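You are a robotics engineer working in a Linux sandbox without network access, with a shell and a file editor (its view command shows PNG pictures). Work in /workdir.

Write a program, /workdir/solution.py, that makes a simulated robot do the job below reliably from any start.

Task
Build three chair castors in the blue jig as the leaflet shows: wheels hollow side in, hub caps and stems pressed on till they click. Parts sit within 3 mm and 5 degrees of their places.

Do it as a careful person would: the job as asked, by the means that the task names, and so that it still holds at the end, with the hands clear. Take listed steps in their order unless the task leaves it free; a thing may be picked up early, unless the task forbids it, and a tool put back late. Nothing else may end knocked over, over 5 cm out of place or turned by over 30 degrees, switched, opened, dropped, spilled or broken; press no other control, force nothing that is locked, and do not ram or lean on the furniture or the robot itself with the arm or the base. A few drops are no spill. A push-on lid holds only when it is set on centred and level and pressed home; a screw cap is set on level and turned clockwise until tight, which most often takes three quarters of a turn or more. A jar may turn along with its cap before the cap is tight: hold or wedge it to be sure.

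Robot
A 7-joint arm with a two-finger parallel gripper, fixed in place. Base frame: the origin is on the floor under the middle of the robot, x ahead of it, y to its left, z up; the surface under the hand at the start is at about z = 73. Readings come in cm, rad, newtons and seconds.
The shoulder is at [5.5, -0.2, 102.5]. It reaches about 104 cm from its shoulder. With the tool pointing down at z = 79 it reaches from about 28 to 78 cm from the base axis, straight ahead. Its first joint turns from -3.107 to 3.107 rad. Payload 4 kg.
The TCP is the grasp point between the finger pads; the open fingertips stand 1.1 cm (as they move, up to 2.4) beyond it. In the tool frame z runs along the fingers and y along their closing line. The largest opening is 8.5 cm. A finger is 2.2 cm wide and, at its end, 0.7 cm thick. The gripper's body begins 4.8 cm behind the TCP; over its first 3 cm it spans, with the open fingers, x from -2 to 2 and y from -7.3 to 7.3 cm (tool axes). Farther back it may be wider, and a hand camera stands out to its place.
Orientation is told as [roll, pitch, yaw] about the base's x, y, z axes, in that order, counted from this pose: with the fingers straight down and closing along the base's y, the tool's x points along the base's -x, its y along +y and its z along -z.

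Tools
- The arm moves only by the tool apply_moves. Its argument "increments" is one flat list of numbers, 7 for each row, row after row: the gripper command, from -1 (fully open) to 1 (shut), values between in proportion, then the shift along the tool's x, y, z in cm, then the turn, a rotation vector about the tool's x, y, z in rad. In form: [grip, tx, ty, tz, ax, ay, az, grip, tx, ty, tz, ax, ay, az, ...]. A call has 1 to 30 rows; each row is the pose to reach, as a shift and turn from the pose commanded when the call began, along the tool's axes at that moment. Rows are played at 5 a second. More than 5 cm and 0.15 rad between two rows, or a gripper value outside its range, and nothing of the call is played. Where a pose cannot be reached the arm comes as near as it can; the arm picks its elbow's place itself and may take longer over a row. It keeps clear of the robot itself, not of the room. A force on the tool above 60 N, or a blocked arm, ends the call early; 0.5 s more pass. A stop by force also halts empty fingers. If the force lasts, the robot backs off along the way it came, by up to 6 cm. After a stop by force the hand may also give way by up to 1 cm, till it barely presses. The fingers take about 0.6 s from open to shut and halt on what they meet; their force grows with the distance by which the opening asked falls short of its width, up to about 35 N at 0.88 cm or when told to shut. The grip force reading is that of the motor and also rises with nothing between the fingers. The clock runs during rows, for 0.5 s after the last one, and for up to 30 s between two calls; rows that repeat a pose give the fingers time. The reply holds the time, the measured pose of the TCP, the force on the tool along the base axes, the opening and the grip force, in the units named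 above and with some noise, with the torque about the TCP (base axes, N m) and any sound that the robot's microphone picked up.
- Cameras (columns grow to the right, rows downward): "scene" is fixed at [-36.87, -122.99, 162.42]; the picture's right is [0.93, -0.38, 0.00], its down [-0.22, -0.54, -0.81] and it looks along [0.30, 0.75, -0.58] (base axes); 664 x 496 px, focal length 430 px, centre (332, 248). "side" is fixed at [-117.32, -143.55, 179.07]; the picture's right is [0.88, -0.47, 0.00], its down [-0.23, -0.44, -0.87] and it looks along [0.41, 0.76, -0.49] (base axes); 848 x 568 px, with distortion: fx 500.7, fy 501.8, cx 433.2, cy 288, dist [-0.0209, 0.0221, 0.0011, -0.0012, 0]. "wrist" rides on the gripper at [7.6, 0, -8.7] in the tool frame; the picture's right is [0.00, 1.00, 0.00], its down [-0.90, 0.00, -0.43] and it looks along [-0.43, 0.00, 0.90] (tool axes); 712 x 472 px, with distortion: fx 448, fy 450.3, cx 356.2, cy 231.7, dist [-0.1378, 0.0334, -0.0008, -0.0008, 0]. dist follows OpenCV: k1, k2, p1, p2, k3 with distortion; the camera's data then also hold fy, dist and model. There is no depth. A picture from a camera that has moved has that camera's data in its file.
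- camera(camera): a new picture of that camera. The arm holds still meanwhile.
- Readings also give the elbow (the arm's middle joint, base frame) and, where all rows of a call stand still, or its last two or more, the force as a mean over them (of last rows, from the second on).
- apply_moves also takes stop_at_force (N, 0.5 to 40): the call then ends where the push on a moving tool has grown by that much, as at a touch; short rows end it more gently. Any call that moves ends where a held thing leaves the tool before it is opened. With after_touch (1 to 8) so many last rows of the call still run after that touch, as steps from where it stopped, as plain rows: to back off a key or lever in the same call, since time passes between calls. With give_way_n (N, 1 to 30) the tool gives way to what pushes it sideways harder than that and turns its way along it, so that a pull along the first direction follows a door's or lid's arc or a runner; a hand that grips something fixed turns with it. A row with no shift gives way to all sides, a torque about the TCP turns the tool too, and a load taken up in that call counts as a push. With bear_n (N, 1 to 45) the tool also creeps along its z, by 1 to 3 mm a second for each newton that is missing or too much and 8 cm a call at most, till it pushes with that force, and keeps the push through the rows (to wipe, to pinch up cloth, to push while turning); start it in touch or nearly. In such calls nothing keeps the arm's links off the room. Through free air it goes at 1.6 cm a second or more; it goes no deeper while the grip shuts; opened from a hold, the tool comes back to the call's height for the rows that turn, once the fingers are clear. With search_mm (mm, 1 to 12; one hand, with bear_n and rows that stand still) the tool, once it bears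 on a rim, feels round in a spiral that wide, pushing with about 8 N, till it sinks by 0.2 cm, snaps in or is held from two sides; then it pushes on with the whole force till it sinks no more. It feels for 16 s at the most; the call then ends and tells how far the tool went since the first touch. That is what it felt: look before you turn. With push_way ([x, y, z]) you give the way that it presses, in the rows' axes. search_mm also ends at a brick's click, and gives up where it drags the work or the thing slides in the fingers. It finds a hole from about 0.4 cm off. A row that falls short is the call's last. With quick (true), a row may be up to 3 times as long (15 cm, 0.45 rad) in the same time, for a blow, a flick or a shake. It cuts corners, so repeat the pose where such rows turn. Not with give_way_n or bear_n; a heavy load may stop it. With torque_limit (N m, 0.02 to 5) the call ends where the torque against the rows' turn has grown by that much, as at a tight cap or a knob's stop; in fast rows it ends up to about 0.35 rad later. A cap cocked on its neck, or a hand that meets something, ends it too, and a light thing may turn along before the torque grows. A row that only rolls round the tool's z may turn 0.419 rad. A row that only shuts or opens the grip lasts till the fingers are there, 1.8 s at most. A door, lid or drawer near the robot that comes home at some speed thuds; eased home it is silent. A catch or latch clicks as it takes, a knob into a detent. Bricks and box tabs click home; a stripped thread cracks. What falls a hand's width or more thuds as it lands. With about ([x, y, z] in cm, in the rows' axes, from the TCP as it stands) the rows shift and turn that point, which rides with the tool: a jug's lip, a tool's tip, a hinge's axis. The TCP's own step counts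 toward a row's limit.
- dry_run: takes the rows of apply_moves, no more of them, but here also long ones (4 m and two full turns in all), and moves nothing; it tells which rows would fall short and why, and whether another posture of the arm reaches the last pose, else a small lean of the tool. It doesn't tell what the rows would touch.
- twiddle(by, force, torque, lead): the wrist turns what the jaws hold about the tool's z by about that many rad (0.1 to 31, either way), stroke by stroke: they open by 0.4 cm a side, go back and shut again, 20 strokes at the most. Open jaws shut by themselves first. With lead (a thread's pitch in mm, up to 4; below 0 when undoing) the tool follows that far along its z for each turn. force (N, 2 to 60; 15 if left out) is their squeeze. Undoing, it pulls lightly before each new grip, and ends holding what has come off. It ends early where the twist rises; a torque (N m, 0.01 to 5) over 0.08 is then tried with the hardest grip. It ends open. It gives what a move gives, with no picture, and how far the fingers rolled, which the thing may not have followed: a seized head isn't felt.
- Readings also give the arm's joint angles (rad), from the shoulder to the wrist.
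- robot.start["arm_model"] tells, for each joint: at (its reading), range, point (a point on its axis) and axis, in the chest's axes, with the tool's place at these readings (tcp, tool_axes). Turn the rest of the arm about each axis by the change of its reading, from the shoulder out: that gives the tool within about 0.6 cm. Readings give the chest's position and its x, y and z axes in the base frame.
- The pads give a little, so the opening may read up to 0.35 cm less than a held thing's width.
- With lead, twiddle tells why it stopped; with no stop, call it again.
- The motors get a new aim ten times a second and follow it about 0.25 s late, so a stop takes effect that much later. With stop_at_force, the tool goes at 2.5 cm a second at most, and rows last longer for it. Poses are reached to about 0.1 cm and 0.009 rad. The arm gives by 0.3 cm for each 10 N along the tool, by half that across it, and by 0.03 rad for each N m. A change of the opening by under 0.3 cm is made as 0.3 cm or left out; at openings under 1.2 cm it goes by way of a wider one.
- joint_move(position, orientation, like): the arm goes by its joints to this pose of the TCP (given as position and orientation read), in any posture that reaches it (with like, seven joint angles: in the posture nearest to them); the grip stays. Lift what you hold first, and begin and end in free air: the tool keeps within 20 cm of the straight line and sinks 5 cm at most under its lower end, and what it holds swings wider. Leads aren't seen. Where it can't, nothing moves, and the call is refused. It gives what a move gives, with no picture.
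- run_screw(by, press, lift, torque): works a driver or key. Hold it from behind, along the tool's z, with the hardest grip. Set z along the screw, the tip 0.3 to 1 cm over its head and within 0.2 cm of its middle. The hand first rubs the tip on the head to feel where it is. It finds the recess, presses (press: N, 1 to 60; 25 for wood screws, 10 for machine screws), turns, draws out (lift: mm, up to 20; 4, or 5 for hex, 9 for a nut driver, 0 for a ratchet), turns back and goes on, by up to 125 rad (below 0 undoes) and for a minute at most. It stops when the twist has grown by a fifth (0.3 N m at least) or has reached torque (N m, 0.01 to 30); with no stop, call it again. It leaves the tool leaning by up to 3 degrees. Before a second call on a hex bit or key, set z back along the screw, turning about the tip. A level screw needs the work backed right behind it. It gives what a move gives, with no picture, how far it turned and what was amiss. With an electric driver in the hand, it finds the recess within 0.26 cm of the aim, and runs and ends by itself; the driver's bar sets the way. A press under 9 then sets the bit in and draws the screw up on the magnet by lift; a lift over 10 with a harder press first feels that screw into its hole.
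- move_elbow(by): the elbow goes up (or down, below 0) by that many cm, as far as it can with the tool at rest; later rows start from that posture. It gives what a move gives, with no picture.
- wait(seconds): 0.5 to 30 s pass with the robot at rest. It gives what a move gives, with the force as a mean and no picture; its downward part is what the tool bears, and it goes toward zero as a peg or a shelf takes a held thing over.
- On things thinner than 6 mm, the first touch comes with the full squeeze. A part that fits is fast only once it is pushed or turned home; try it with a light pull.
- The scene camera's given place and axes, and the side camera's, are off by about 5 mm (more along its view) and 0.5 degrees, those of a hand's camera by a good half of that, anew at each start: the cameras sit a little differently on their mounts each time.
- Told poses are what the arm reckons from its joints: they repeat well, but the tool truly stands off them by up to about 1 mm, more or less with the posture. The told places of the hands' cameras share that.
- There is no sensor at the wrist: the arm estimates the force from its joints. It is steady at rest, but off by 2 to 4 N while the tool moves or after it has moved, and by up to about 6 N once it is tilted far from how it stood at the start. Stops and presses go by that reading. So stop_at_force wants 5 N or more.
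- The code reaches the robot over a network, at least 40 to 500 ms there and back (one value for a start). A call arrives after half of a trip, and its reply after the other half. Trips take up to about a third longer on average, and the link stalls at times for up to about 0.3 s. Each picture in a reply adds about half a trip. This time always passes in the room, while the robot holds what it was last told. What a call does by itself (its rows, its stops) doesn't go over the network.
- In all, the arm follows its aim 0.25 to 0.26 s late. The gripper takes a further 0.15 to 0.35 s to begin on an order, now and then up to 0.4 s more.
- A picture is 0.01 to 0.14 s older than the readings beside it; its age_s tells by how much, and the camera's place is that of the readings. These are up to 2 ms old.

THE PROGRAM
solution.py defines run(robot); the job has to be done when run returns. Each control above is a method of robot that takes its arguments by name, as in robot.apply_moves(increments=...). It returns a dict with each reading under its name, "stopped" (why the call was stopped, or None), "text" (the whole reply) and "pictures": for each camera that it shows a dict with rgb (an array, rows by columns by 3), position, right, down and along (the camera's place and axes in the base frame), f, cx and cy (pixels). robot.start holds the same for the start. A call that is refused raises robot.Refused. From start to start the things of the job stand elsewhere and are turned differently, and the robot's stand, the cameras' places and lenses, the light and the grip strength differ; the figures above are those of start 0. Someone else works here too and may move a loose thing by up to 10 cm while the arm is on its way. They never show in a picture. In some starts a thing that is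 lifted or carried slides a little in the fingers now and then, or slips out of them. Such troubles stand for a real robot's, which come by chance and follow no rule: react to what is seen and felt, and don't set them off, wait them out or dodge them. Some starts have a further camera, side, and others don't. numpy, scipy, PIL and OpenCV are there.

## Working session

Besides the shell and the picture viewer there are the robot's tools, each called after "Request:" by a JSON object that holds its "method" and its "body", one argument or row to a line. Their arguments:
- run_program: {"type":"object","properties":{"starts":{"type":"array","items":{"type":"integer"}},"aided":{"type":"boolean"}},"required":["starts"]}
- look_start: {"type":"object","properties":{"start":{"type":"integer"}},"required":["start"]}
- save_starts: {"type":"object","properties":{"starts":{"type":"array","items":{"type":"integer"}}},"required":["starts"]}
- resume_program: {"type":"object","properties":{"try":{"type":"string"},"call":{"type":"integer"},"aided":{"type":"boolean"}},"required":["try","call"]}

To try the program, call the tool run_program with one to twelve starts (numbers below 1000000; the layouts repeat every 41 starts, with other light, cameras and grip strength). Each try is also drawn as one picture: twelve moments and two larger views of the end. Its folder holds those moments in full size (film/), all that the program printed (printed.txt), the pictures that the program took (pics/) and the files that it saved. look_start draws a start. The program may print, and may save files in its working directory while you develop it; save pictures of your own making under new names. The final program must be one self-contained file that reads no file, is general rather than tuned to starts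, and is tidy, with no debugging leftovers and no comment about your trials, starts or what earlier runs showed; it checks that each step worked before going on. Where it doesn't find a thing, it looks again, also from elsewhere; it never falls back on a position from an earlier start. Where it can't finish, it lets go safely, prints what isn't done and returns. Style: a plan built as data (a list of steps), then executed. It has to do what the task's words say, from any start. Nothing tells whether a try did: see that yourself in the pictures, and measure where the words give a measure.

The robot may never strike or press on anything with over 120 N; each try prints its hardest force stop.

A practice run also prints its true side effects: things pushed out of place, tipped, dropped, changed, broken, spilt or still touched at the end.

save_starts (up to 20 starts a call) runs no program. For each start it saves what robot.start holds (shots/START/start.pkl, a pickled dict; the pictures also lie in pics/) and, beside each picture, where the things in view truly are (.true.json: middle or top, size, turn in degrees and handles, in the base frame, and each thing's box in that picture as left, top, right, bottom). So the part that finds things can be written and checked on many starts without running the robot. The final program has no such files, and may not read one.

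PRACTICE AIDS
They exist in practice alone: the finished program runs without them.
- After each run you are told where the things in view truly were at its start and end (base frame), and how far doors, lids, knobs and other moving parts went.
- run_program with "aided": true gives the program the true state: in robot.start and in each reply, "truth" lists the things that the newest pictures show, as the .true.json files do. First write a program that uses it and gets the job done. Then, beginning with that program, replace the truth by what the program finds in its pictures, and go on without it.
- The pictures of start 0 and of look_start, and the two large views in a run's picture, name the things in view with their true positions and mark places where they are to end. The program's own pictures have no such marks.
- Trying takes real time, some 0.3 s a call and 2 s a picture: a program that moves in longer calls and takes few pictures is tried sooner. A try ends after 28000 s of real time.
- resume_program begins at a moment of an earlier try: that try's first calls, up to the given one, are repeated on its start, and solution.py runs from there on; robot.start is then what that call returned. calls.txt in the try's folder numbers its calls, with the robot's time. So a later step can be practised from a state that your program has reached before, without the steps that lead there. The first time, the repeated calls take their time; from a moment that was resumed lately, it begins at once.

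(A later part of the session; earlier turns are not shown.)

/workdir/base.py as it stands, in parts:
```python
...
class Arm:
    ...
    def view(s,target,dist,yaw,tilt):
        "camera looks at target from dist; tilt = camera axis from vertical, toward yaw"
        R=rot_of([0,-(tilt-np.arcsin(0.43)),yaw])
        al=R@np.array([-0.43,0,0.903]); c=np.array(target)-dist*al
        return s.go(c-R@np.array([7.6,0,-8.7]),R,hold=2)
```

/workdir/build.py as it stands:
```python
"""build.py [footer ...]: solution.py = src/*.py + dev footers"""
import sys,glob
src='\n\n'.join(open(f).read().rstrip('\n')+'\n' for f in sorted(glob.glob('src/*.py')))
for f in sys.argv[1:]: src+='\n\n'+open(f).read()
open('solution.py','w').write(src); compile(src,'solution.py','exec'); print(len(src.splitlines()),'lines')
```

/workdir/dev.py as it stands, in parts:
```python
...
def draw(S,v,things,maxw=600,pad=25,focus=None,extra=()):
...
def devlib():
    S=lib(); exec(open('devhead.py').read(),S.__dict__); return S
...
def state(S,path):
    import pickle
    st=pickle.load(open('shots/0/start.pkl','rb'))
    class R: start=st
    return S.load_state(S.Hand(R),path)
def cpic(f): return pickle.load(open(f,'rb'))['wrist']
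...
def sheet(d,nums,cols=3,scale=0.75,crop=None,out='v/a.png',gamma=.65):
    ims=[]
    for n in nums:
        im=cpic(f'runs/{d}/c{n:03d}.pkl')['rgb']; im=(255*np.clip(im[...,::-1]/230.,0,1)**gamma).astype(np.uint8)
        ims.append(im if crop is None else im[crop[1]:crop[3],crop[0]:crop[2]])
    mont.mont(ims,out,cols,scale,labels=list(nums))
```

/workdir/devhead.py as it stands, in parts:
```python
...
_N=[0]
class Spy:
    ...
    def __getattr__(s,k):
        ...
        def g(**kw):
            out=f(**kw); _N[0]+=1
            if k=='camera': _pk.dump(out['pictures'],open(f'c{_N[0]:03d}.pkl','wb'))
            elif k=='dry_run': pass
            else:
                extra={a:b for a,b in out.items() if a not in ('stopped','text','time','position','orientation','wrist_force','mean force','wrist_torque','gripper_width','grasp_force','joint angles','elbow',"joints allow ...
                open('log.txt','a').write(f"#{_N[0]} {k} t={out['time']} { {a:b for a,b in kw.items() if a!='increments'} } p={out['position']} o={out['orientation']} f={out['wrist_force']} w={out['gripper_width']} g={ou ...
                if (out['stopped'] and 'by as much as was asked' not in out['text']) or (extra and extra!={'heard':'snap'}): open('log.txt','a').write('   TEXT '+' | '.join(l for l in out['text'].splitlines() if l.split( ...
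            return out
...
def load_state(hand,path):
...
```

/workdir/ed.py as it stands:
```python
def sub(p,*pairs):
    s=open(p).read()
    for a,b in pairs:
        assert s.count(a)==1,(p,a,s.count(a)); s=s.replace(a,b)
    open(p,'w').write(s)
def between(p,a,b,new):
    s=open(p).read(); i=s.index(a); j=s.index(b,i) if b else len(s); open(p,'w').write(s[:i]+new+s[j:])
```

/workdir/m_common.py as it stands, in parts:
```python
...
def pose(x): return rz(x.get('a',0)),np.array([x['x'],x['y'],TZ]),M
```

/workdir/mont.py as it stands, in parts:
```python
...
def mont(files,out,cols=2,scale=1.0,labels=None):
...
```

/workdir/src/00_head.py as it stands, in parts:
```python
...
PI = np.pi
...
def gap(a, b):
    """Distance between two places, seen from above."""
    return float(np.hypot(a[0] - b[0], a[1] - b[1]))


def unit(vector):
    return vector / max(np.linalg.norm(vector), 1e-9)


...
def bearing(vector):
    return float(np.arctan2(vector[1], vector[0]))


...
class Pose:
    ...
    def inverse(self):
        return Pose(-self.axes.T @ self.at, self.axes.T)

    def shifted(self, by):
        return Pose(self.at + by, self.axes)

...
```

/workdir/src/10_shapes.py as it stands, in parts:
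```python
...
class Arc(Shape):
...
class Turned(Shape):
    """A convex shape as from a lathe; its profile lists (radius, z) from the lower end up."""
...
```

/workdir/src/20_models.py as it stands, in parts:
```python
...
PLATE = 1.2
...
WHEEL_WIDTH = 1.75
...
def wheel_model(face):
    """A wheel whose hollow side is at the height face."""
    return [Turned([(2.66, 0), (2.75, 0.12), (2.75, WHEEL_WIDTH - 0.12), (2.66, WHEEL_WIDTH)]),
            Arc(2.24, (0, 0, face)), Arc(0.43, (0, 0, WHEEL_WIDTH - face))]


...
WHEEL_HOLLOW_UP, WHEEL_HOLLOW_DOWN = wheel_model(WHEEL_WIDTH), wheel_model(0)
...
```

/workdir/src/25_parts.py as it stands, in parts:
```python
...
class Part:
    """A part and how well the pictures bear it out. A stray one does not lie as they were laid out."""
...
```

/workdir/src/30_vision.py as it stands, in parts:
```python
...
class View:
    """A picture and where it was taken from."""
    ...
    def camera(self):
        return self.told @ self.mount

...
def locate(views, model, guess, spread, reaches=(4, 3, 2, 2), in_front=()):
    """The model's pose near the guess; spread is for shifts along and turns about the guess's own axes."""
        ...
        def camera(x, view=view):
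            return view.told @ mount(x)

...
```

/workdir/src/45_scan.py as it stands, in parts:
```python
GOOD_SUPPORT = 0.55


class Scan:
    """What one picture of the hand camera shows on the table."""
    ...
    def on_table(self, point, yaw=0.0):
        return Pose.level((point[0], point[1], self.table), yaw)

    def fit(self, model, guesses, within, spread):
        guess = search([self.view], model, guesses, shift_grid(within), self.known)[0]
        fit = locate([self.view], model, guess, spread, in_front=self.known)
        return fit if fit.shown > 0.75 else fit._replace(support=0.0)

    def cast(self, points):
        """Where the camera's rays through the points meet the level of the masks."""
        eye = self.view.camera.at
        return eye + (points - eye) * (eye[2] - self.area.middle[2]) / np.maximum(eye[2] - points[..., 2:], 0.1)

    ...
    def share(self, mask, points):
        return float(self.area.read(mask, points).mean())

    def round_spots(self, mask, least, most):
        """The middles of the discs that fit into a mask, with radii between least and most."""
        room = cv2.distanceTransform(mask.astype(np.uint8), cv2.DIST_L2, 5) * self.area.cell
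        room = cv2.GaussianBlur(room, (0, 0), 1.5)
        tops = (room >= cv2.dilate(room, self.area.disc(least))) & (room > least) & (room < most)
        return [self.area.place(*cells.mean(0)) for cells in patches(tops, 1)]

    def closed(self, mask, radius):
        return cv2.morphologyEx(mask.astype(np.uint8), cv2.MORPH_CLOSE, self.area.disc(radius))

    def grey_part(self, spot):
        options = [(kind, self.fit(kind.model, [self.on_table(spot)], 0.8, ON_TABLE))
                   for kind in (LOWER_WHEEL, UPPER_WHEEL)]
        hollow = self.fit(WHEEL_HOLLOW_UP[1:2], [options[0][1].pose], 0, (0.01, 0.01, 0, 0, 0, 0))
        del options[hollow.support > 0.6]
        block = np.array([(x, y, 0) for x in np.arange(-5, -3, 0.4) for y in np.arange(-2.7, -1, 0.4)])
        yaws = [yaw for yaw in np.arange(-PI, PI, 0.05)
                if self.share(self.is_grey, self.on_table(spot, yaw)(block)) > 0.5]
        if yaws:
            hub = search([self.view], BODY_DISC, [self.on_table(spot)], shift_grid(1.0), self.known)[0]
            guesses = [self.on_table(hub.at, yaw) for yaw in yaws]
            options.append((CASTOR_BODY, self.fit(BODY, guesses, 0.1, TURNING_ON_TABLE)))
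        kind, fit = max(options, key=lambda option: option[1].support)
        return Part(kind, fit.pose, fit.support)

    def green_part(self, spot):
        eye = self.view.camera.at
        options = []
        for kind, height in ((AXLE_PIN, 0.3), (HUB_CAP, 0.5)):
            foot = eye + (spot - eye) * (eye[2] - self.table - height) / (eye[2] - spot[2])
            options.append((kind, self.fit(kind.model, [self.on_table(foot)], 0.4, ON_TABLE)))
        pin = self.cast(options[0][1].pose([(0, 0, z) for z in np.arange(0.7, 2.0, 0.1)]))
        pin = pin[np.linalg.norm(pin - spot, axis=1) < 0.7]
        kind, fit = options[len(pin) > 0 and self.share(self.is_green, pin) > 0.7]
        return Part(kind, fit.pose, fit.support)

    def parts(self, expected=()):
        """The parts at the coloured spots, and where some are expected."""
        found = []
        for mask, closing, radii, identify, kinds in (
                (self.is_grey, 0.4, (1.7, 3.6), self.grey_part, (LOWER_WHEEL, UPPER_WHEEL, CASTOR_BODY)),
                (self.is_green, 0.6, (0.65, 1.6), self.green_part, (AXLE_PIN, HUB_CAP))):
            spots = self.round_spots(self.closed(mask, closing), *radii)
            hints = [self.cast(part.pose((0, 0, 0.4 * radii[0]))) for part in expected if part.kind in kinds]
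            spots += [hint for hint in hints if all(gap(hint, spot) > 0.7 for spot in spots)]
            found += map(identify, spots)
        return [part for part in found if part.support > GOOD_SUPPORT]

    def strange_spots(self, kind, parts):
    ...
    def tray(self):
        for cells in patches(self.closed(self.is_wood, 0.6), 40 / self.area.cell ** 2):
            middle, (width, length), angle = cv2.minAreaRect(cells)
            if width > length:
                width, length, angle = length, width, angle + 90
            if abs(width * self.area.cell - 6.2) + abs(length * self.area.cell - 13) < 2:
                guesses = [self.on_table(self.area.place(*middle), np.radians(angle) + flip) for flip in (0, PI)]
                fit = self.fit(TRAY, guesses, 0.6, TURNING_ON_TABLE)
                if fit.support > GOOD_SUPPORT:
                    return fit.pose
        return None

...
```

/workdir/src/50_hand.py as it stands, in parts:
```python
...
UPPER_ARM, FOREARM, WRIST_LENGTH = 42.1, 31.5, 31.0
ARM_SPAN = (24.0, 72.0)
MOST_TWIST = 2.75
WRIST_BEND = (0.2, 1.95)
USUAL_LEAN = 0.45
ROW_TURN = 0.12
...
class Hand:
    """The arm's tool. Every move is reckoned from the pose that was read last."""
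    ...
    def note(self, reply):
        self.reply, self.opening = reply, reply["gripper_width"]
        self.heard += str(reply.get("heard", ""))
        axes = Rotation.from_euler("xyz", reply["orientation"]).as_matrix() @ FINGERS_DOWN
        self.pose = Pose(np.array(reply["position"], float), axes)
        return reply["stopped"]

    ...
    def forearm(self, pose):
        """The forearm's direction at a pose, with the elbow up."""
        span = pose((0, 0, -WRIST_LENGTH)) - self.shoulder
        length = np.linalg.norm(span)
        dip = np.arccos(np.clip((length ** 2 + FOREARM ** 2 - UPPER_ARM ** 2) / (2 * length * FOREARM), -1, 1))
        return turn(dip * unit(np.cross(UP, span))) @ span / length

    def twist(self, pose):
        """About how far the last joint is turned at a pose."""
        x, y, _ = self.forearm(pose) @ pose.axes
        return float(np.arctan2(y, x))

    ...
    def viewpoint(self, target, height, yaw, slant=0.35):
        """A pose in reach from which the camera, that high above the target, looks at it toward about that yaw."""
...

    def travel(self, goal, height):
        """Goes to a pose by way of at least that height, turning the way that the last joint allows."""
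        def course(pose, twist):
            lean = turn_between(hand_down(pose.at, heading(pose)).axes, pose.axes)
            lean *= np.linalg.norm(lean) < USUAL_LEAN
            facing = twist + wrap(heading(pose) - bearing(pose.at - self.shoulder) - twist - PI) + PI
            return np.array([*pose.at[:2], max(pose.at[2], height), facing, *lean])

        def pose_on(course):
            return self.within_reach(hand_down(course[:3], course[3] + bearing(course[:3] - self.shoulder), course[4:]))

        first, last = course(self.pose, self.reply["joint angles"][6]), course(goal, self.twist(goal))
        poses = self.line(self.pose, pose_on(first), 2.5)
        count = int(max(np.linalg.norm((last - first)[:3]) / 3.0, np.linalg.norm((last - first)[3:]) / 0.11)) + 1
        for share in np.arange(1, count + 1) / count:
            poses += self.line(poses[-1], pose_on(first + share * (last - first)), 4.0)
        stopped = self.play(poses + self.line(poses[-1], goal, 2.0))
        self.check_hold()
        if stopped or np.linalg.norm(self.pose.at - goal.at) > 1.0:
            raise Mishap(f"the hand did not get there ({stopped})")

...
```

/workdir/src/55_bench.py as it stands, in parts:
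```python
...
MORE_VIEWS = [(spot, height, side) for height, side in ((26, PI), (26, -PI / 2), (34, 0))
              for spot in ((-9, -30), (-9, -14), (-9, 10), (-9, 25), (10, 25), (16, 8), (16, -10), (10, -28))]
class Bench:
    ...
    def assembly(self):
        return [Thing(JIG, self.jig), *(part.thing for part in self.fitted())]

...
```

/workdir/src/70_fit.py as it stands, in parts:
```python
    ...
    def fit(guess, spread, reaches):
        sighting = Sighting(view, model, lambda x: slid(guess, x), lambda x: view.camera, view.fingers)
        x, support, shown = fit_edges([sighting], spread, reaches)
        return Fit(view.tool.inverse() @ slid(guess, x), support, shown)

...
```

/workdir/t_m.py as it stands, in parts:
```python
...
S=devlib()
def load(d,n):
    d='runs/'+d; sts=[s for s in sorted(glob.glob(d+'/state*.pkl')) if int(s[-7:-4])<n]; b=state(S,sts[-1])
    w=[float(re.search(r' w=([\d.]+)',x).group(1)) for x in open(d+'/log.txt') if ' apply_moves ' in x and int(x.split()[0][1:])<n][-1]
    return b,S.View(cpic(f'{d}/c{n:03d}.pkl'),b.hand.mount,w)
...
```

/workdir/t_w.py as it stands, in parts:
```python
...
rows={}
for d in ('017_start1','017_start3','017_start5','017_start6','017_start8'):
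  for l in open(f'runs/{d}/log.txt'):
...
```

```bash
cd /workdir && python - <<'E'
from ed import *
sub('src/20_models.py',
("Turned([(2.66, 0), (2.75, 0.12), (2.75, WHEEL_WIDTH - 0.12), (2.66, WHEEL_WIDTH)])","Turned([(2.66, 0), (2.72, 0.1), (2.72, WHEEL_WIDTH - 0.1), (2.66, WHEEL_WIDTH)])"),
("Arc(2.24, (0, 0, face)), Arc(0.43, (0, 0, WHEEL_WIDTH - face))","Arc(2.225, (0, 0, face)), Arc(0.45, (0, 0, WHEEL_WIDTH - face))"))
E
cat t_sv.py; cat > t_cl.py <<'E'
from t_m import *
K={k.name:k for k in S.KINDS}; rng=np.random.default_rng(0); T={};F={}
S.GOOD_SUPPORT=0.0
for d,n,k,at,ax,gone in pickle.load(open('close.pkl','rb')):
    b,v=load(d,n); kind=K[k]; p=S.Part(kind,S.Pose(at,ax))
    if k=='stem': continue
    sc=S.Scan(v,b.table,b.table_colour,b.assembly())
    got=[q for q in sc.parts([p]) if S.gap(q.pose.at,at)<1.5]
    q=max(got,key=lambda q:q.support,default=None)
    if q is None or q.kind is not kind or q.support<.6 or gone: print(d,n,k,gone,q and (q.kind.name,round(q.support,2)))
    if q and q.kind is kind: T.setdefault(k,[]).append(q.support)
    for _ in range(2):
        a=rng.uniform(0,6.28); g=p.pose.shifted(rng.uniform(2,5)*np.array([np.cos(a),np.sin(a),0]))
        if min(S.gap(g.at,o.pose.at) for o in b.loose)>1.8: F.setdefault(k,[]).append(sc.fit(kind.model,[g],.8,S.ON_TABLE).support)
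for k in T: print(k,np.percentile(T[k],[0,5,25,50]).round(2),np.percentile(F[k],[50,90,100]).round(2))
E
time python t_cl.py
```

```text
from dev import *
import sys
from collections import defaultdict
S=devlib(); S.GOOD_SUPPORT=0.35
good=defaultdict(list); bad=defaultdict(list)
for d in sorted(glob.glob('runs/007_*')+glob.glob('runs/014_*')):
    sts=sorted(glob.glob(d+'/state*.pkl'))
    if not sts: continue
    b=state(S,sts[0]); best=defaultdict(float)
    for f in sorted(glob.glob(d+'/c*.pkl'))[:10]:
        sc=S.Scan(S.View(cpic(f),b.hand.mount,8.515),b.table,b.table_colour,b.assembly())
        for p in sc.parts():
            m=[q for q in b.loose if q.kind is p.kind and S.gap(q.pose.at,p.pose.at)<.4]
            if m: best[m[0]]=max(best[m[0]],p.support)
            else: bad[p.kind.name].append((round(p.support,2),d[-7:],f[-7:-4],tuple(b.jig.inverse()(p.pose.at)[:2].round().astype(int).tolist())))
    for q in b.loose:
        if q.kind.name!='stem': good[q.kind.name].append(best[q])
for k in good: print(k,len(good[k]),np.sort(good[k])[:5].round(2),sorted(bad[k])[::-1][:5])
eye=np.array([5,2,15.]); print(S.hidden(np.array([[-2.05,-1.23,1.58]]),eye,[S.Thing(S.BODY,S.NO_MOUNT_ERROR)]))
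014_start1 209 upper wheel False ('body', 0.12)
017_start1 201 upper wheel True ('upper wheel', 0.86)
017_start3 223 upper wheel True ('upper wheel', 0.83)
017_start6 203 upper wheel True ('upper wheel', 0.91)
017_start9 92 axle True ('axle', 0.84)
017_start9 132 lower wheel True ('lower wheel', 0.76)
017_start9 253 lower wheel True ('lower wheel', 0.69)
017_start9 361 lower wheel True ('lower wheel', 0.78)
017_start9 435 lower wheel True ('lower wheel', 0.81)
axle [0.72 0.82 0.87 0.89] [0.04 0.21 0.34]
lower wheel [0.69 0.75 0.85 0.9 ] [0.12 0.2  0.33]
body [0.64 0.68 0.72 0.84] [0.15 0.23 0.27]
upper wheel [0.8  0.81 0.88 0.9 ] [0.09 0.14 0.28]
hub cap [0.69 0.74 0.8  0.84] [0.04 0.13 0.27]
real	1m3.983s
user	1m3.095s
sys	0m0.790s
```

```bash
cd /workdir && sed -i "s#glob.glob('runs/014_\*')#glob.glob('runs/01[47]_*')#" t_sv.py && time python t_sv.py
```

```text
body 66 [0.75 0.77 0.78 0.79 0.82] [(0.46, '_start2', '015', (7, 8)), (0.44, '_start6', '016', (7, 7))]
hub cap 65 [0.   0.73 0.76 0.78 0.79] [(0.68, '_start7', '022', (-12, -21)), (0.6, '_start3', '023', (6, -8)), (0.59, '_start9', '003', (-12, -14)), (0.58, 'start11', '014', (13, -7)), (0.58, '_start4', '002', (-14, -12))]
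lower wheel 66 [0.77 0.78 0.81 0.82 0.83] [(0.59, 'start12', '003', (12, 18))]
axle 65 [0.76 0.77 0.79 0.81 0.82] [(0.42, '_start1', '019', (-4, -24))]
upper wheel 65 [0.66 0.75 0.77 0.77 0.78] [(0.89, 'start18', '020', (-13, 11)), (0.74, '_start6', '018', (15, 22)), (0.72, '_start9', '017', (15, 22)), (0.6, '_start8', '004', (15, 19)), (0.6, '_start7', '003', (15, 12))]
[ True]
real	1m35.957s
user	1m33.980s
sys	0m1.446s
```

```bash
cd /workdir && cat > t_sv2.py <<'E'
from dev import *
S=devlib(); ims=[];lab=[]
for d,n in (('007_start18',20),('017_start6',18),('017_start9',17),('017_start8',4),('007_start7',3),('007_start7',22),('007_start3',23),('007_start9',3),('007_start12',3)):
    d='runs/'+d; b=state(S,sorted(glob.glob(d+'/state*.pkl'))[0])
    f=f'{d}/c{n:03d}.pkl'
    if not glob.glob(f): d=d.replace('007','017') if '007' in d else d.replace('017','007'); f=f'{d}/c{n:03d}.pkl'
    if not glob.glob(f): continue
    v=S.View(cpic(f),b.hand.mount,8.515); sc=S.Scan(v,b.table,b.table_colour,b.assembly())
    for p in sc.parts():
        q=min(b.loose,key=lambda q:S.gap(q.pose.at,p.pose.at))
        if q.kind is not p.kind or S.gap(q.pose.at,p.pose.at)>.4:
            print(d,n,p.kind.name,round(p.support,2),'| nearest',q.kind.name,round(S.gap(q.pose.at,p.pose.at),2),round(q.support,2))
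            ims.append(draw(S,v,[p.thing],maxw=330,pad=25)); lab.append(f'{d[5:]} {p.kind.name}')
mont.mont(ims,'v/a.png',4,1,labels=lab)
E
python t_sv2.py
```

```text
runs/007_start18 20 upper wheel 0.89 | nearest lower wheel 0.07 0.98
runs/017_start6 18 upper wheel 0.74 | nearest lower wheel 0.04 0.79
runs/017_start9 17 upper wheel 0.72 | nearest lower wheel 0.05 0.7
runs/017_start8 4 upper wheel 0.6 | nearest lower wheel 0.5 0.82
runs/007_start7 3 upper wheel 0.6 | nearest body 0.38 0.81
runs/007_start7 22 hub cap 0.68 | nearest axle 0.4 0.89
runs/007_start9 3 hub cap 0.57 | nearest axle 0.25 0.86
runs/007_start12 3 lower wheel 0.59 | nearest lower wheel 0.45 0.85
```

View /workdir/v/a.png

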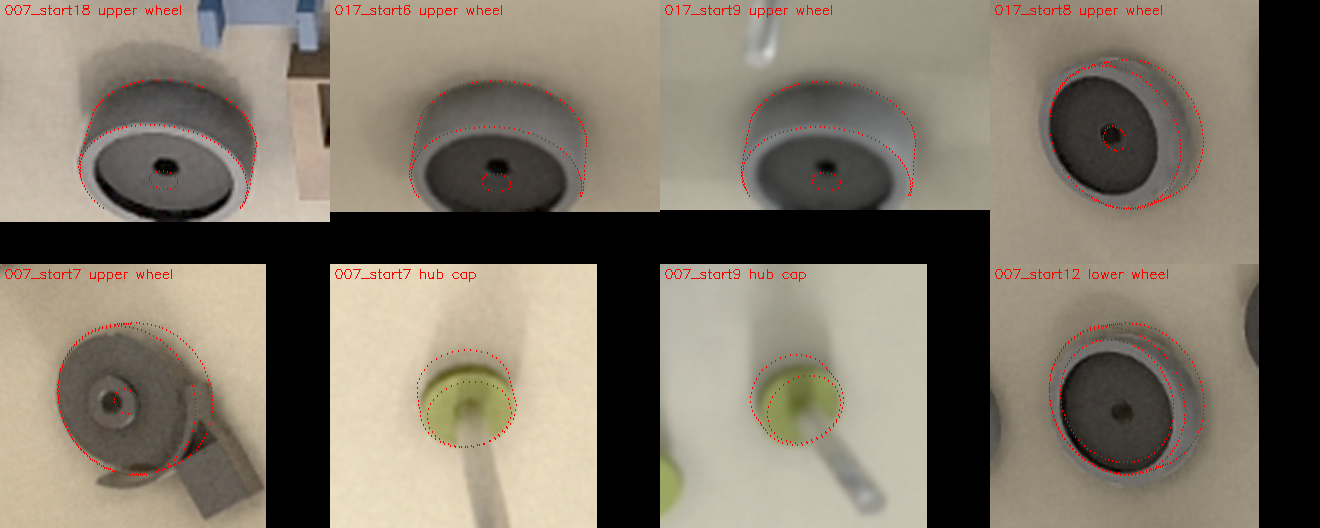

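```bash
cd /workdir && cat > t_gr.py <<'E'
from dev import *
S=devlib(); rows=[];W=[]
for d in sorted(glob.glob('runs/007_*')+glob.glob('runs/01[47]_*')):
    sts=sorted(glob.glob(d+'/state*.pkl'))
    if not sts: continue
    b=state(S,sts[0])
    for f in sorted(glob.glob(d+'/c*.pkl'))[:10:1]:
        sc=S.Scan(S.View(cpic(f),b.hand.mount,8.515),b.table,b.table_colour,b.assembly()); self=sc
        for spot in sc.round_spots(sc.closed(sc.is_green,.6),.65,1.6):
            q=min(b.loose,key=lambda q:S.gap(q.pose.at,spot))
            eye=sc.view.camera.at; o=[]
            for kind,h in((S.AXLE_PIN,.3),(S.HUB_CAP,.5)):
                foot=eye+(spot-eye)*(eye[2]-sc.table-h)/(eye[2]-spot[2]); o.append(sc.fit(kind.model,[sc.on_table(foot)],.4,S.ON_TABLE))
            pin=sc.cast(o[0].pose([(0,0,z) for z in np.arange(.7,2,.1)])); pin=pin[np.linalg.norm(pin-spot,axis=1)<.7]
            rows.append((q.kind.name if S.gap(q.pose.at,spot)<1.5 else 'none',o[0].support,o[1].support,sc.share(sc.is_green,pin) if len(pin) else -1))
pickle.dump(rows,open('gr.pkl','wb'))
for k in('axle','hub cap','none'):
    a=np.array([r[1:] for r in rows if r[0]==k]); print(k,len(a))
    a=a[a[:,:2].max(1)>.55]
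    if len(a): print(' diff axle-cap',np.percentile(a[:,0]-a[:,1],[0,1,5,50,95,99,100]).round(2)); print(' green',np.percentile(a[:,2],[0,1,5,50,95,99,100]).round(2)); print(a[np.argsort((a[:,0]-a[:,1])*(1 if k=='axle' else -1))[:8]].round(2).tolist())
E
time python t_gr.py
```

```text
axle 206
 diff axle-cap [-0.68 -0.62 -0.57  0.37  0.5   0.56  0.92]
 green [-1. -1. -1.  0.  1.  1.  1.]
[[0.0, 0.68, 0.0], [0.0, 0.63, -1.0], [0.0, 0.62, 0.0], [0.0, 0.62, 0.5], [0.0, 0.61, 0.33], [0.0, 0.61, -1.0], [0.0, 0.59, 0.0], [0.0, 0.59, 0.0]]
hub cap 263
 diff axle-cap [-1.   -0.95 -0.9  -0.54 -0.39 -0.34 -0.27]
 green [-1. -1.  1.  1.  1.  1.  1.]
[[0.37, 0.64, 1.0], [0.45, 0.75, 1.0], [0.34, 0.67, 1.0], [0.32, 0.66, 1.0], [0.35, 0.71, 1.0], [0.33, 0.7, 1.0], [0.26, 0.63, 1.0], [0.44, 0.81, 1.0]]
none 0Traceback (most recent call last):
  File "/workdir/t_gr.py", line 19, in <module>
    a=a[a[:,:2].max(1)>.55]
        ~^^^^^^
IndexError: too many indices for array: array is 1-dimensional, but 2 were indexed

real	0m28.903s
user	0m26.849s
sys	0m1.189s
```

```bash
cd /workdir && python - <<'E'
from ed import *
p='src/45_scan.py'
sub(p,("GOOD_SUPPORT = 0.55\n",'''GOOD_SUPPORT = 0.58
FAIR_SUPPORT = 0.45


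def likeliest(options):
    """The part for the best of some fits, each with its kind. One that is half hidden has no support."""
    kind, fit = max(options, key=lambda option: option[1].support)
    return Part(kind, fit.pose, fit.support * (fit.shown > 0.75))
'''),
("""        fit = locate([self.view], model, guess, spread, in_front=self.known)
        return fit if fit.shown > 0.75 else fit._replace(support=0.0)
""","""        return locate([self.view], model, guess, spread, in_front=self.known)
"""),
("""        hollow = self.fit(WHEEL_HOLLOW_UP[1:2], [options[0][1].pose], 0, (0.01, 0.01, 0, 0, 0, 0))
        del options[hollow.support > 0.6]
""","""        hollow = self.fit(WHEEL_HOLLOW_UP[1:2], [options[0][1].pose], 0, (0.03, 0.03, 0, 0, 0, 0))
        del options[hollow.support > GOOD_SUPPORT]
"""),
("""        kind, fit = max(options, key=lambda option: option[1].support)
        return Part(kind, fit.pose, fit.support)

    def green_part""","""        return likeliest(options)

    def green_part"""),
("""        pin = self.cast(options[0][1].pose([(0, 0, z) for z in np.arange(0.7, 2.0, 0.1)]))
        pin = pin[np.linalg.norm(pin - spot, axis=1) < 0.7]
        kind, fit = options[len(pin) > 0 and self.share(self.is_green, pin) > 0.7]
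        return Part(kind, fit.pose, fit.support)
""","""        return likeliest(options)
"""),
("""        return [part for part in found if part.support > GOOD_SUPPORT]
""","""        return [part for part in found if part.support > GOOD_SUPPORT or part.support > FAIR_SUPPORT and any(
            other.kind is part.kind and gap(other.pose.at, part.pose.at) < 0.3 for other in expected)]
"""),
("""                if fit.support > GOOD_SUPPORT:
                    return fit.pose""","""                if fit.support > GOOD_SUPPORT and fit.shown > 0.75:
                    return fit.pose"""))
E
sed -i 's/S.GOOD_SUPPORT=0.35/S.GOOD_SUPPORT=0.5/' t_sv.py; sed -i 's/^S.GOOD_SUPPORT=0.0$//' t_cl.py; (python t_sv.py > v/sv.txt &) ; python t_cl.py; sleep 35; cat v/sv.txt
```

```text
014_start1 209 upper wheel False None
017_start1 201 upper wheel True ('upper wheel', 0.86)
017_start3 223 upper wheel True ('upper wheel', 0.83)
017_start6 203 upper wheel True ('upper wheel', 0.91)
017_start9 92 axle True ('axle', 0.84)
017_start9 132 lower wheel True ('lower wheel', 0.76)
017_start9 253 lower wheel True ('lower wheel', 0.69)
017_start9 361 lower wheel True ('lower wheel', 0.78)
017_start9 435 lower wheel True ('lower wheel', 0.81)
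axle [0.72 0.82 0.87 0.89] [0.13 0.29 0.5 ]
lower wheel [0.69 0.75 0.85 0.9 ] [0.12 0.21 0.33]
body [0.64 0.68 0.72 0.84] [0.16 0.25 0.27]
upper wheel [0.8  0.81 0.88 0.9 ] [0.09 0.14 0.28]
hub cap [0.69 0.74 0.8  0.84] [0.06 0.23 0.31]
```

```bash
cd /workdir && sleep 15; cat v/sv.txt
```

```text
body 66 [0.75 0.77 0.78 0.79 0.82] []
hub cap 65 [0.   0.73 0.76 0.78 0.79] []
lower wheel 66 [0.77 0.78 0.81 0.82 0.83] [(0.59, 'start12', '003', (12, 18)), (0.52, '_start1', '017', (14, 25)), (0.51, '_start9', '021', (-14, 17))]
axle 65 [0.76 0.77 0.81 0.82 0.83] []
upper wheel 65 [0.66 0.75 0.77 0.77 0.78] [(0.6, '_start8', '004', (15, 19)), (0.6, '_start7', '003', (15, 12)), (0.56, '_start8', '020', (15, 19)), (0.55, '_start4', '015', (17, 0)), (0.52, '_start7', '018', (15, 26))]
[ True]
```

```bash
cd /workdir && cat > t_geo.py <<'E'
from dev import *
import re
S=devlib(); seen=set()
for d in sorted(glob.glob('runs/007_*')+glob.glob('runs/01[47]_*')):
    sts=sorted(glob.glob(d+'/state*.pkl')); n=d.split('start')[1]
    if not sts or n in seen: continue
    seen.add(n); b=state(S,sts[0]); P=b.jig.inverse()(np.array([p.pose.at for p in b.loose]))
    print(n,'jig',b.jig.at.round(0),round(np.degrees(b.jig.yaw)),'base in jig',b.jig.inverse()([5.5,0,0])[:2].round(0),'parts x',P[:,0].min().round(),P[:,0].max().round(),'y',P[:,1].min().round(),P[:,1].max().round(),'tray',b.jig.inverse()(b.tray.at)[:2].round(1),round(np.degrees(b.tray.yaw-b.jig.yaw)))
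E
python t_geo.py; cat t_map.py; grep -n '#34[4-9]\|#350' runs/017_start9/log.txt | cut -c1-330
```

```text
0 jig [ 44. -31.  74.] 0 base in jig [-38.  31.] parts x -14.0 21.0 y -21.0 28.0 tray [-11.6   0. ] 0
1 jig [ 34. -49.  74.] -45 base in jig [-55.  14.] parts x -17.0 18.0 y -30.0 29.0 tray [-11.6  -0. ] 0
11 jig [ 49. -26.  74.] 0 base in jig [-43.  26.] parts x -13.0 21.0 y -32.0 28.0 tray [-11.6  -0.4] 180
12 jig [ 38. -52.  74.] -45 base in jig [-60.  14.] parts x -14.0 15.0 y -33.0 27.0 tray [-11.6   0. ] 0
14 jig [ 27. -49.  74.] -45 base in jig [-49.  19.] parts x -15.0 16.0 y -27.0 29.0 tray [-11.6  -0. ] 0
16 jig [ 58. -20.  74.] 0 base in jig [-53.  20.] parts x -15.0 17.0 y -29.0 26.0 tray [-11.6   0. ] 0
18 jig [ 43. -30.  74.] 0 base in jig [-38.  30.] parts x -15.0 15.0 y -30.0 29.0 tray [-11.5  -0.8] 180
2 jig [ 23. -59.  74.] -45 base in jig [-55.  29.] parts x -15.0 17.0 y -32.0 28.0 tray [-11.6  -0. ] 0
3 jig [ 43. -25.  74.] 0 base in jig [-38.  25.] parts x -15.0 15.0 y -35.0 26.0 tray [-11.6  -0.9] -180
5 jig [ 27. -56.  74.] -45 base in jig [-55.  24.] parts x -14.0 20.0 y -31.0 28.0 tray [-11.6   0. ] 0
7 jig [ 59. -20.  74.] 0 base in jig [-53.  20.] parts x -14.0 16.0 y -29.0 28.0 tray [-11.6   0. ] 0
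9 jig [ 27. -42.  74.] -45 base in jig [-45.  14.] parts x -15.0 16.0 y -24.0 26.0 tray [-11.6   0. ] 0
4 jig [ 34. -49.  74.] -45 base in jig [-55.  14.] parts x -15.0 19.0 y -29.0 29.0 tray [-11.6  -0. ] 0
6 jig [ 59. -21.  74.] 0 base in jig [-53.  21.] parts x -14.0 18.0 y -28.0 28.0 tray [-11.6  -0. ] 0
8 jig [ 49. -16.  74.] 0 base in jig [-43.  15.] parts x -17.0 20.0 y -34.0 29.0 tray [-11.6  -0. ] 0
from dev import *; import sys
S=devlib(); ims=[]
for d in sys.argv[1:]:
    b=state(S,sorted(glob.glob(f'runs/{d}/state*.pkl'))[0]); V=[S.View(cpic(f),b.hand.mount,8.515) for f in sorted(glob.glob(f'runs/{d}/c*.pkl'))[:10]]
    im,P,px=topdown(S,b,V)
    for L,col in zip(b.clutter_distances(),((0,0,255),(255,0,255))):
        m=(b.area.read(L,P)<0).astype(np.uint8); cs,_=cv2.findContours(m,cv2.RETR_LIST,cv2.CHAIN_APPROX_SIMPLE); cv2.drawContours(im,cs,-1,col,1)
    for p in b.loose: cv2.putText(im,p.kind.name[0].upper()+str(int(p.support*10)),px(p.pose.at),0,.4,(0,255,255),1)
    ims.append(im)
mont.mont(ims,'v/a.png',3,labels=sys.argv[1:])
280:#344 apply_moves t=744.9 {} p=[32.38, 4.8, 84.25] o=[0.002, -0.002, 2.618] f=[0.2, 1.8, -0.6] w=8.53 g=0.0  
281:#346 apply_moves t=750.1 {} p=[30.36, 8.25, 84.19] o=[0.003, 0.0, -2.375] f=[0.1, 1.4, -2.4] w=8.53 g=0.1  
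282:#347 apply_moves t=753.5 {} p=[29.05, 10.43, 84.22] o=[0.002, -0.002, -1.569] f=[0.0, 1.8, -1.2] w=8.53 g=0.0  
283:#348 examine lower wheel [-32.56   35.788  -0.2  ] 0
284:#349 apply_moves t=758.7 {} p=[28.69, -16.51, 90.14] o=[-0.005, -0.002, 2.969] f=[0.4, 2.1, -0.8] w=8.53 g=0.0  
285:#350 apply_moves t=760.8 {} p=[28.75, -25.4, 90.21] o=[0.005, 0.007, 2.534] f=[1.3, 1.9, -1.6] w=8.53 g=0.1  {'out of reach, approached as far as the arm can': 'row 7 (row 7: joint 1 at its end (1 is at the shoulder); short by 1.1 cm and 0.052 rad)'}
287:#350 MISHAP the hand did not get there (None)
```

```bash
cd /workdir && ls runs/017_start9 | grep -v '^c[0-9]\|^state' ; head -c 600 runs/017_start9/calls.txt; ls runs/017_start9/pics | head -3; python t_map.py 017_start1 017_start3 017_start5 017_start6 017_start8 017_start9
```

```text
calls.txt
film
film.png
log.txt
pics
printed.txt
solution.py
1 5.1 s apply_moves
2 6.5 s apply_moves
3 6.6 s camera
4 10.2 s apply_moves
5 10.3 s camera
6 14.3 s apply_moves
7 14.4 s camera
8 18.4 s apply_moves
9 18.5 s camera
10 23.6 s apply_moves
11 28.5 s apply_moves
12 29.3 s apply_moves
13 29.4 s camera
14 34.4 s apply_moves
15 34.5 s camera
16 36.9 s apply_moves
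17 37.0 s camera
18 39.8 s apply_moves
19 39.9 s camera
20 42.0 s apply_moves
21 42.0 s camera
22 46.4 s apply_moves
23 46.5 s camera
24 58.2 s apply_moves
25 58.2 s camera
26 60.7 s apply_moves
27 60.8 s camera
28 63.8 s apply_moves
29 63.9 s camera
30 66.5 s apply_moves
31 66.5 s camera
000_scene.json
000_scene.png
000_side.json
```

View /workdir/v/a.png

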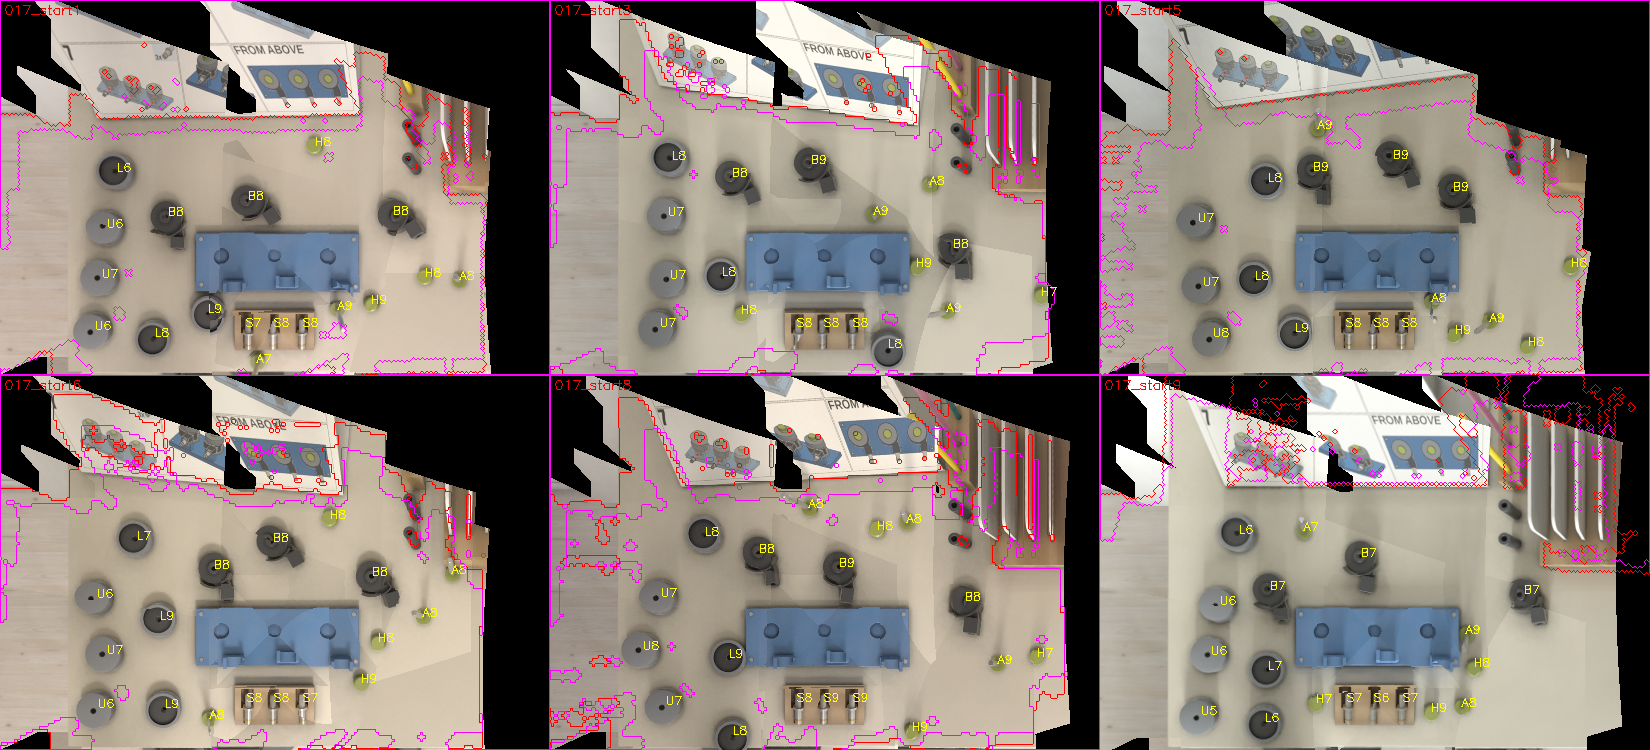

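```bash
cd /workdir && sed -i "s/g={out\['grasp_force'\]} {(out/g={out['grasp_force']} q={np.round(out['joint angles'],1).tolist()} {(out/" devhead.py && cat > e8.py <<'E'
def run(robot):
    hand=Hand(Spy(robot)); b=load_state(hand,sorted(__import__('glob').glob('/workdir/runs/007_start0/state*.pkl'))[0]); _N[0]=0
    def go(spot,h,side):
        pose=hand.viewpoint(b.jig((*spot,-PLATE)),h,b.jig.yaw+side)
        try: hand.travel(pose,pose.at[2]); m=''
        except Mishap as e: m=str(e)
        span=pose((0,0,-WRIST_LENGTH))-hand.shoulder; up=span-FOREARM*hand.forearm(pose); out=unit(span*[1,1,0])
        print(spot,h,round(side,1),np.round(hand.reply['joint angles'],2),round(np.arctan2(up@out,up[2]),2),round(bearing(span),2),m)
    for w in MORE_VIEWS:
        if w[0][0]<0 and w[0][1]>0 or w[0]==(10,-28): go(*w)
    for side in (0,PI/2,PI,-PI/2,0): go((-24,38),19,side)
    go((0,0),23,PI); go((0,-28),23,PI)
    for side in (0,PI/2,PI,-PI/2,0): go((-22,25),27,side)
    go((0,0),23,PI); go((0,-28),23,PI)
E
python build.py devhead.py e8.py
```

```text
1820 lines
```

Request:
{"method": "run_program", "body": {
  "starts": [0]
}}

```text
start 0: the program ran to its end; ended at 153 s after 36 calls; force stops 0; side effects: none; picture: runs/018_start0/film.png
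truly, at the start (base frame, cm): 
truly, at the end (base frame, cm): 
(-9, 10) 26 3.1 [-1.06  0.38 -0.59  1.98  0.28  0.85  0.32] 0.32 -0.6 
(-9, 25) 26 3.1 [-0.76  0.27 -0.69  2.15  0.24  0.79 -0.08] 0.2 -0.18 
(10, -28) 26 3.1 [-0.96  1.16 -0.45  0.42  0.41  1.61  0.78] 1.1 -0.87 
(-9, 10) 26 -1.6 [-1.35  0.48 -1.03  2.04  0.53  0.91  1.6 ] 0.28 -0.59 
(-9, 25) 26 -1.6 [-1.03  0.36 -1.1   2.19  0.43  0.83  1.23] 0.17 -0.14 
(10, -28) 26 -1.6 [-0.99  1.19 -0.75  0.4   0.7   1.65  2.29] 1.11 -0.88 
(-9, 10) 34 0 [-0.79  0.1  -0.09  1.97  0.    1.07 -2.43] 0.1 -0.7 
(-9, 25) 34 0 [-0.55 -0.05 -0.28  2.13 -0.01  1.06 -2.7 ] -0.06 -0.25 
(10, -28) 34 0 [-0.94  1.01 -0.04  0.43  0.03  1.7  -2.21] 1.0 -0.93 
(-24, 38) 19 0 [-0.5   0.77 -1.48  2.51  1.08  0.91  1.34] 0.22 0.48 
(-24, 38) 19 1.6 [ 0.26  0.25 -0.35  2.53  0.22  0.38 -2.37] 0.22 0.56 
(-24, 38) 19 3.1 [-0.11  0.33 -0.78  2.52  0.56  0.45 -1.16] 0.22 0.54 
(-24, 38) 19 -1.6 [-0.47  0.55 -1.24  2.52  0.94  0.66  0.02] 0.22 0.45 
(-24, 38) 19 0 [-0.49  0.89 -1.59  2.51  1.11  1.05  1.24] 0.22 0.48 
(0, 0) 23 3.1 [-1.22  0.82 -0.96  1.6   0.73  1.12  0.08] 0.6 -0.68 
(0, -28) 23 3.1 [-1.14  1.23 -0.84  0.46  0.78  1.59  0.8 ] 1.14 -1.0 
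(-22, 25) 27 0 [-1.25 -0.25 -0.64  2.5  -0.2   0.86 -2.38] -0.2 -0.38 
(-22, 25) 27 1.6 [-0.91 -0.12 -0.4   2.46 -0.07  0.8  -1.  ] -0.13 -0.44 
(-22, 25) 27 3.1 [-0.64 -0.1  -0.3   2.44 -0.03  0.78  0.36] -0.1 -0.31 
(-22, 25) 27 -1.6 [-0.44 -0.16 -0.16  2.5  -0.04  0.8   1.87] -0.16 -0.23 
(-22, 25) 27 0 [-1.41 -0.28 -0.76  2.5  -0.25  0.86 -2.29] -0.2 -0.38 
(0, 0) 23 3.1 [-1.29  0.92 -1.16  1.6   0.89  1.22 -0.05] 0.6 -0.68 
(0, -28) 23 3.1 [-1.15  1.27 -1.04  0.43  0.97  1.64  0.78] 1.14 -1.0
```

```bash
cd /workdir && python - <<'E'
from ed import *
sub('src/50_hand.py',
("""        first, last = course(self.pose, self.reply["joint angles"][6]), course(goal, self.twist(goal))
""","""        self.raise_elbow()
        first, last = course(self.pose, self.reply["joint angles"][6]), course(goal, self.twist(goal))
"""),
("""    def travel(self, goal, height):""","""    def raise_elbow(self):
        \"\"\"Brings the elbow back up if it has wandered to the side.\"\"\"
        upright = self.pose((0, 0, -WRIST_LENGTH)) - FOREARM * self.forearm(self.pose)
        if np.linalg.norm(upright - self.reply["elbow"]) > MOST_ELBOW_SWING:
            self.note(self.robot.move_elbow(by=max(1.0, upright[2] - self.reply["elbow"][2] + 1.0)))

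    def travel(self, goal, height):"""),
("MOST_TWIST = 2.75\n","MOST_TWIST = 2.75\nMOST_ELBOW_SWING = 8.0\n"))
E
python build.py devhead.py e8.py
```

```text
1828 lines
```

Request:
{"method": "run_program", "body": {
  "starts": [0]
}}

```text
start 0: the program ran to its end; ended at 169 s after 43 calls; force stops 0; side effects: none; picture: runs/019_start0/film.png
truly, at the start (base frame, cm): 
truly, at the end (base frame, cm): 
(-9, 10) 26 3.1 [-1.06  0.38 -0.59  1.98  0.28  0.85  0.32] 0.32 -0.6 
(-9, 25) 26 3.1 [-0.77  0.27 -0.69  2.15  0.24  0.79 -0.07] 0.2 -0.18 
(10, -28) 26 3.1 [-0.96  1.14 -0.43  0.46  0.4   1.59  0.76] 1.1 -0.87 
(-9, 10) 26 -1.6 [-1.36  0.48 -1.03  2.03  0.52  0.91  1.62] 0.28 -0.59 
(-9, 25) 26 -1.6 [-0.66  0.22 -0.61  2.2   0.19  0.77  1.5 ] 0.17 -0.14 
(10, -28) 26 -1.6 [-0.94  1.16 -0.37  0.41  0.34  1.61  2.37] 1.11 -0.88 
(-9, 10) 34 0 [-0.32  0.1   0.43  1.98 -0.05  1.07 -2.37] 0.1 -0.7 
(-9, 25) 34 0 [-0.07 -0.07  0.18  2.15  0.02  1.05 -2.74] -0.06 -0.25 
(10, -28) 34 0 [-0.87  1.02  0.34  0.42 -0.29  1.73 -2.13] 1.0 -0.93 
(-24, 38) 19 0 [-0.39  0.47 -1.13  2.51  0.83  0.58  1.71] 0.22 0.48 
(-24, 38) 19 1.6 [ 0.16  0.27 -0.47  2.53  0.32  0.39 -2.48] 0.22 0.56 
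(-24, 38) 19 3.1 [-0.22  0.39 -0.95  2.52  0.7   0.5  -1.33] 0.22 0.54 
(-24, 38) 19 -1.6 [-0.32  0.38 -0.95  2.52  0.7   0.49  0.34] 0.22 0.45 
(-24, 38) 19 0 [-0.34  0.42 -1.03  2.52  0.77  0.52  1.8 ] 0.22 0.48 
(0, 0) 23 3.1 [-0.5   0.6   0.27  1.63 -0.18  0.93  0.84] 0.6 -0.68 
(0, -28) 23 3.1 [-0.95  1.14  0.24  0.48 -0.22  1.52  1.06] 1.14 -1.0 
(-22, 25) 27 0 [-1.15 -0.23 -0.58  2.51 -0.18  0.83 -2.43] -0.2 -0.38 
(-22, 25) 27 1.6 [-0.83 -0.12 -0.34  2.46 -0.05  0.8  -1.03] -0.13 -0.44 
(-22, 25) 27 3.1 [-0.57 -0.1  -0.23  2.45 -0.03  0.79  0.36] -0.1 -0.31 
(-22, 25) 27 -1.6 [-0.38 -0.16 -0.12  2.49 -0.02  0.8   1.85] -0.16 -0.23 
(-22, 25) 27 0 [-1.45 -0.28 -0.77  2.5  -0.26  0.86 -2.27] -0.2 -0.38 
(0, 0) 23 3.1 [-1.23  0.82 -0.97  1.6   0.74  1.12  0.07] 0.6 -0.68 
(0, -28) 23 3.1 [-1.04  1.17 -0.25  0.45  0.23  1.54  0.94] 1.14 -1.0
```

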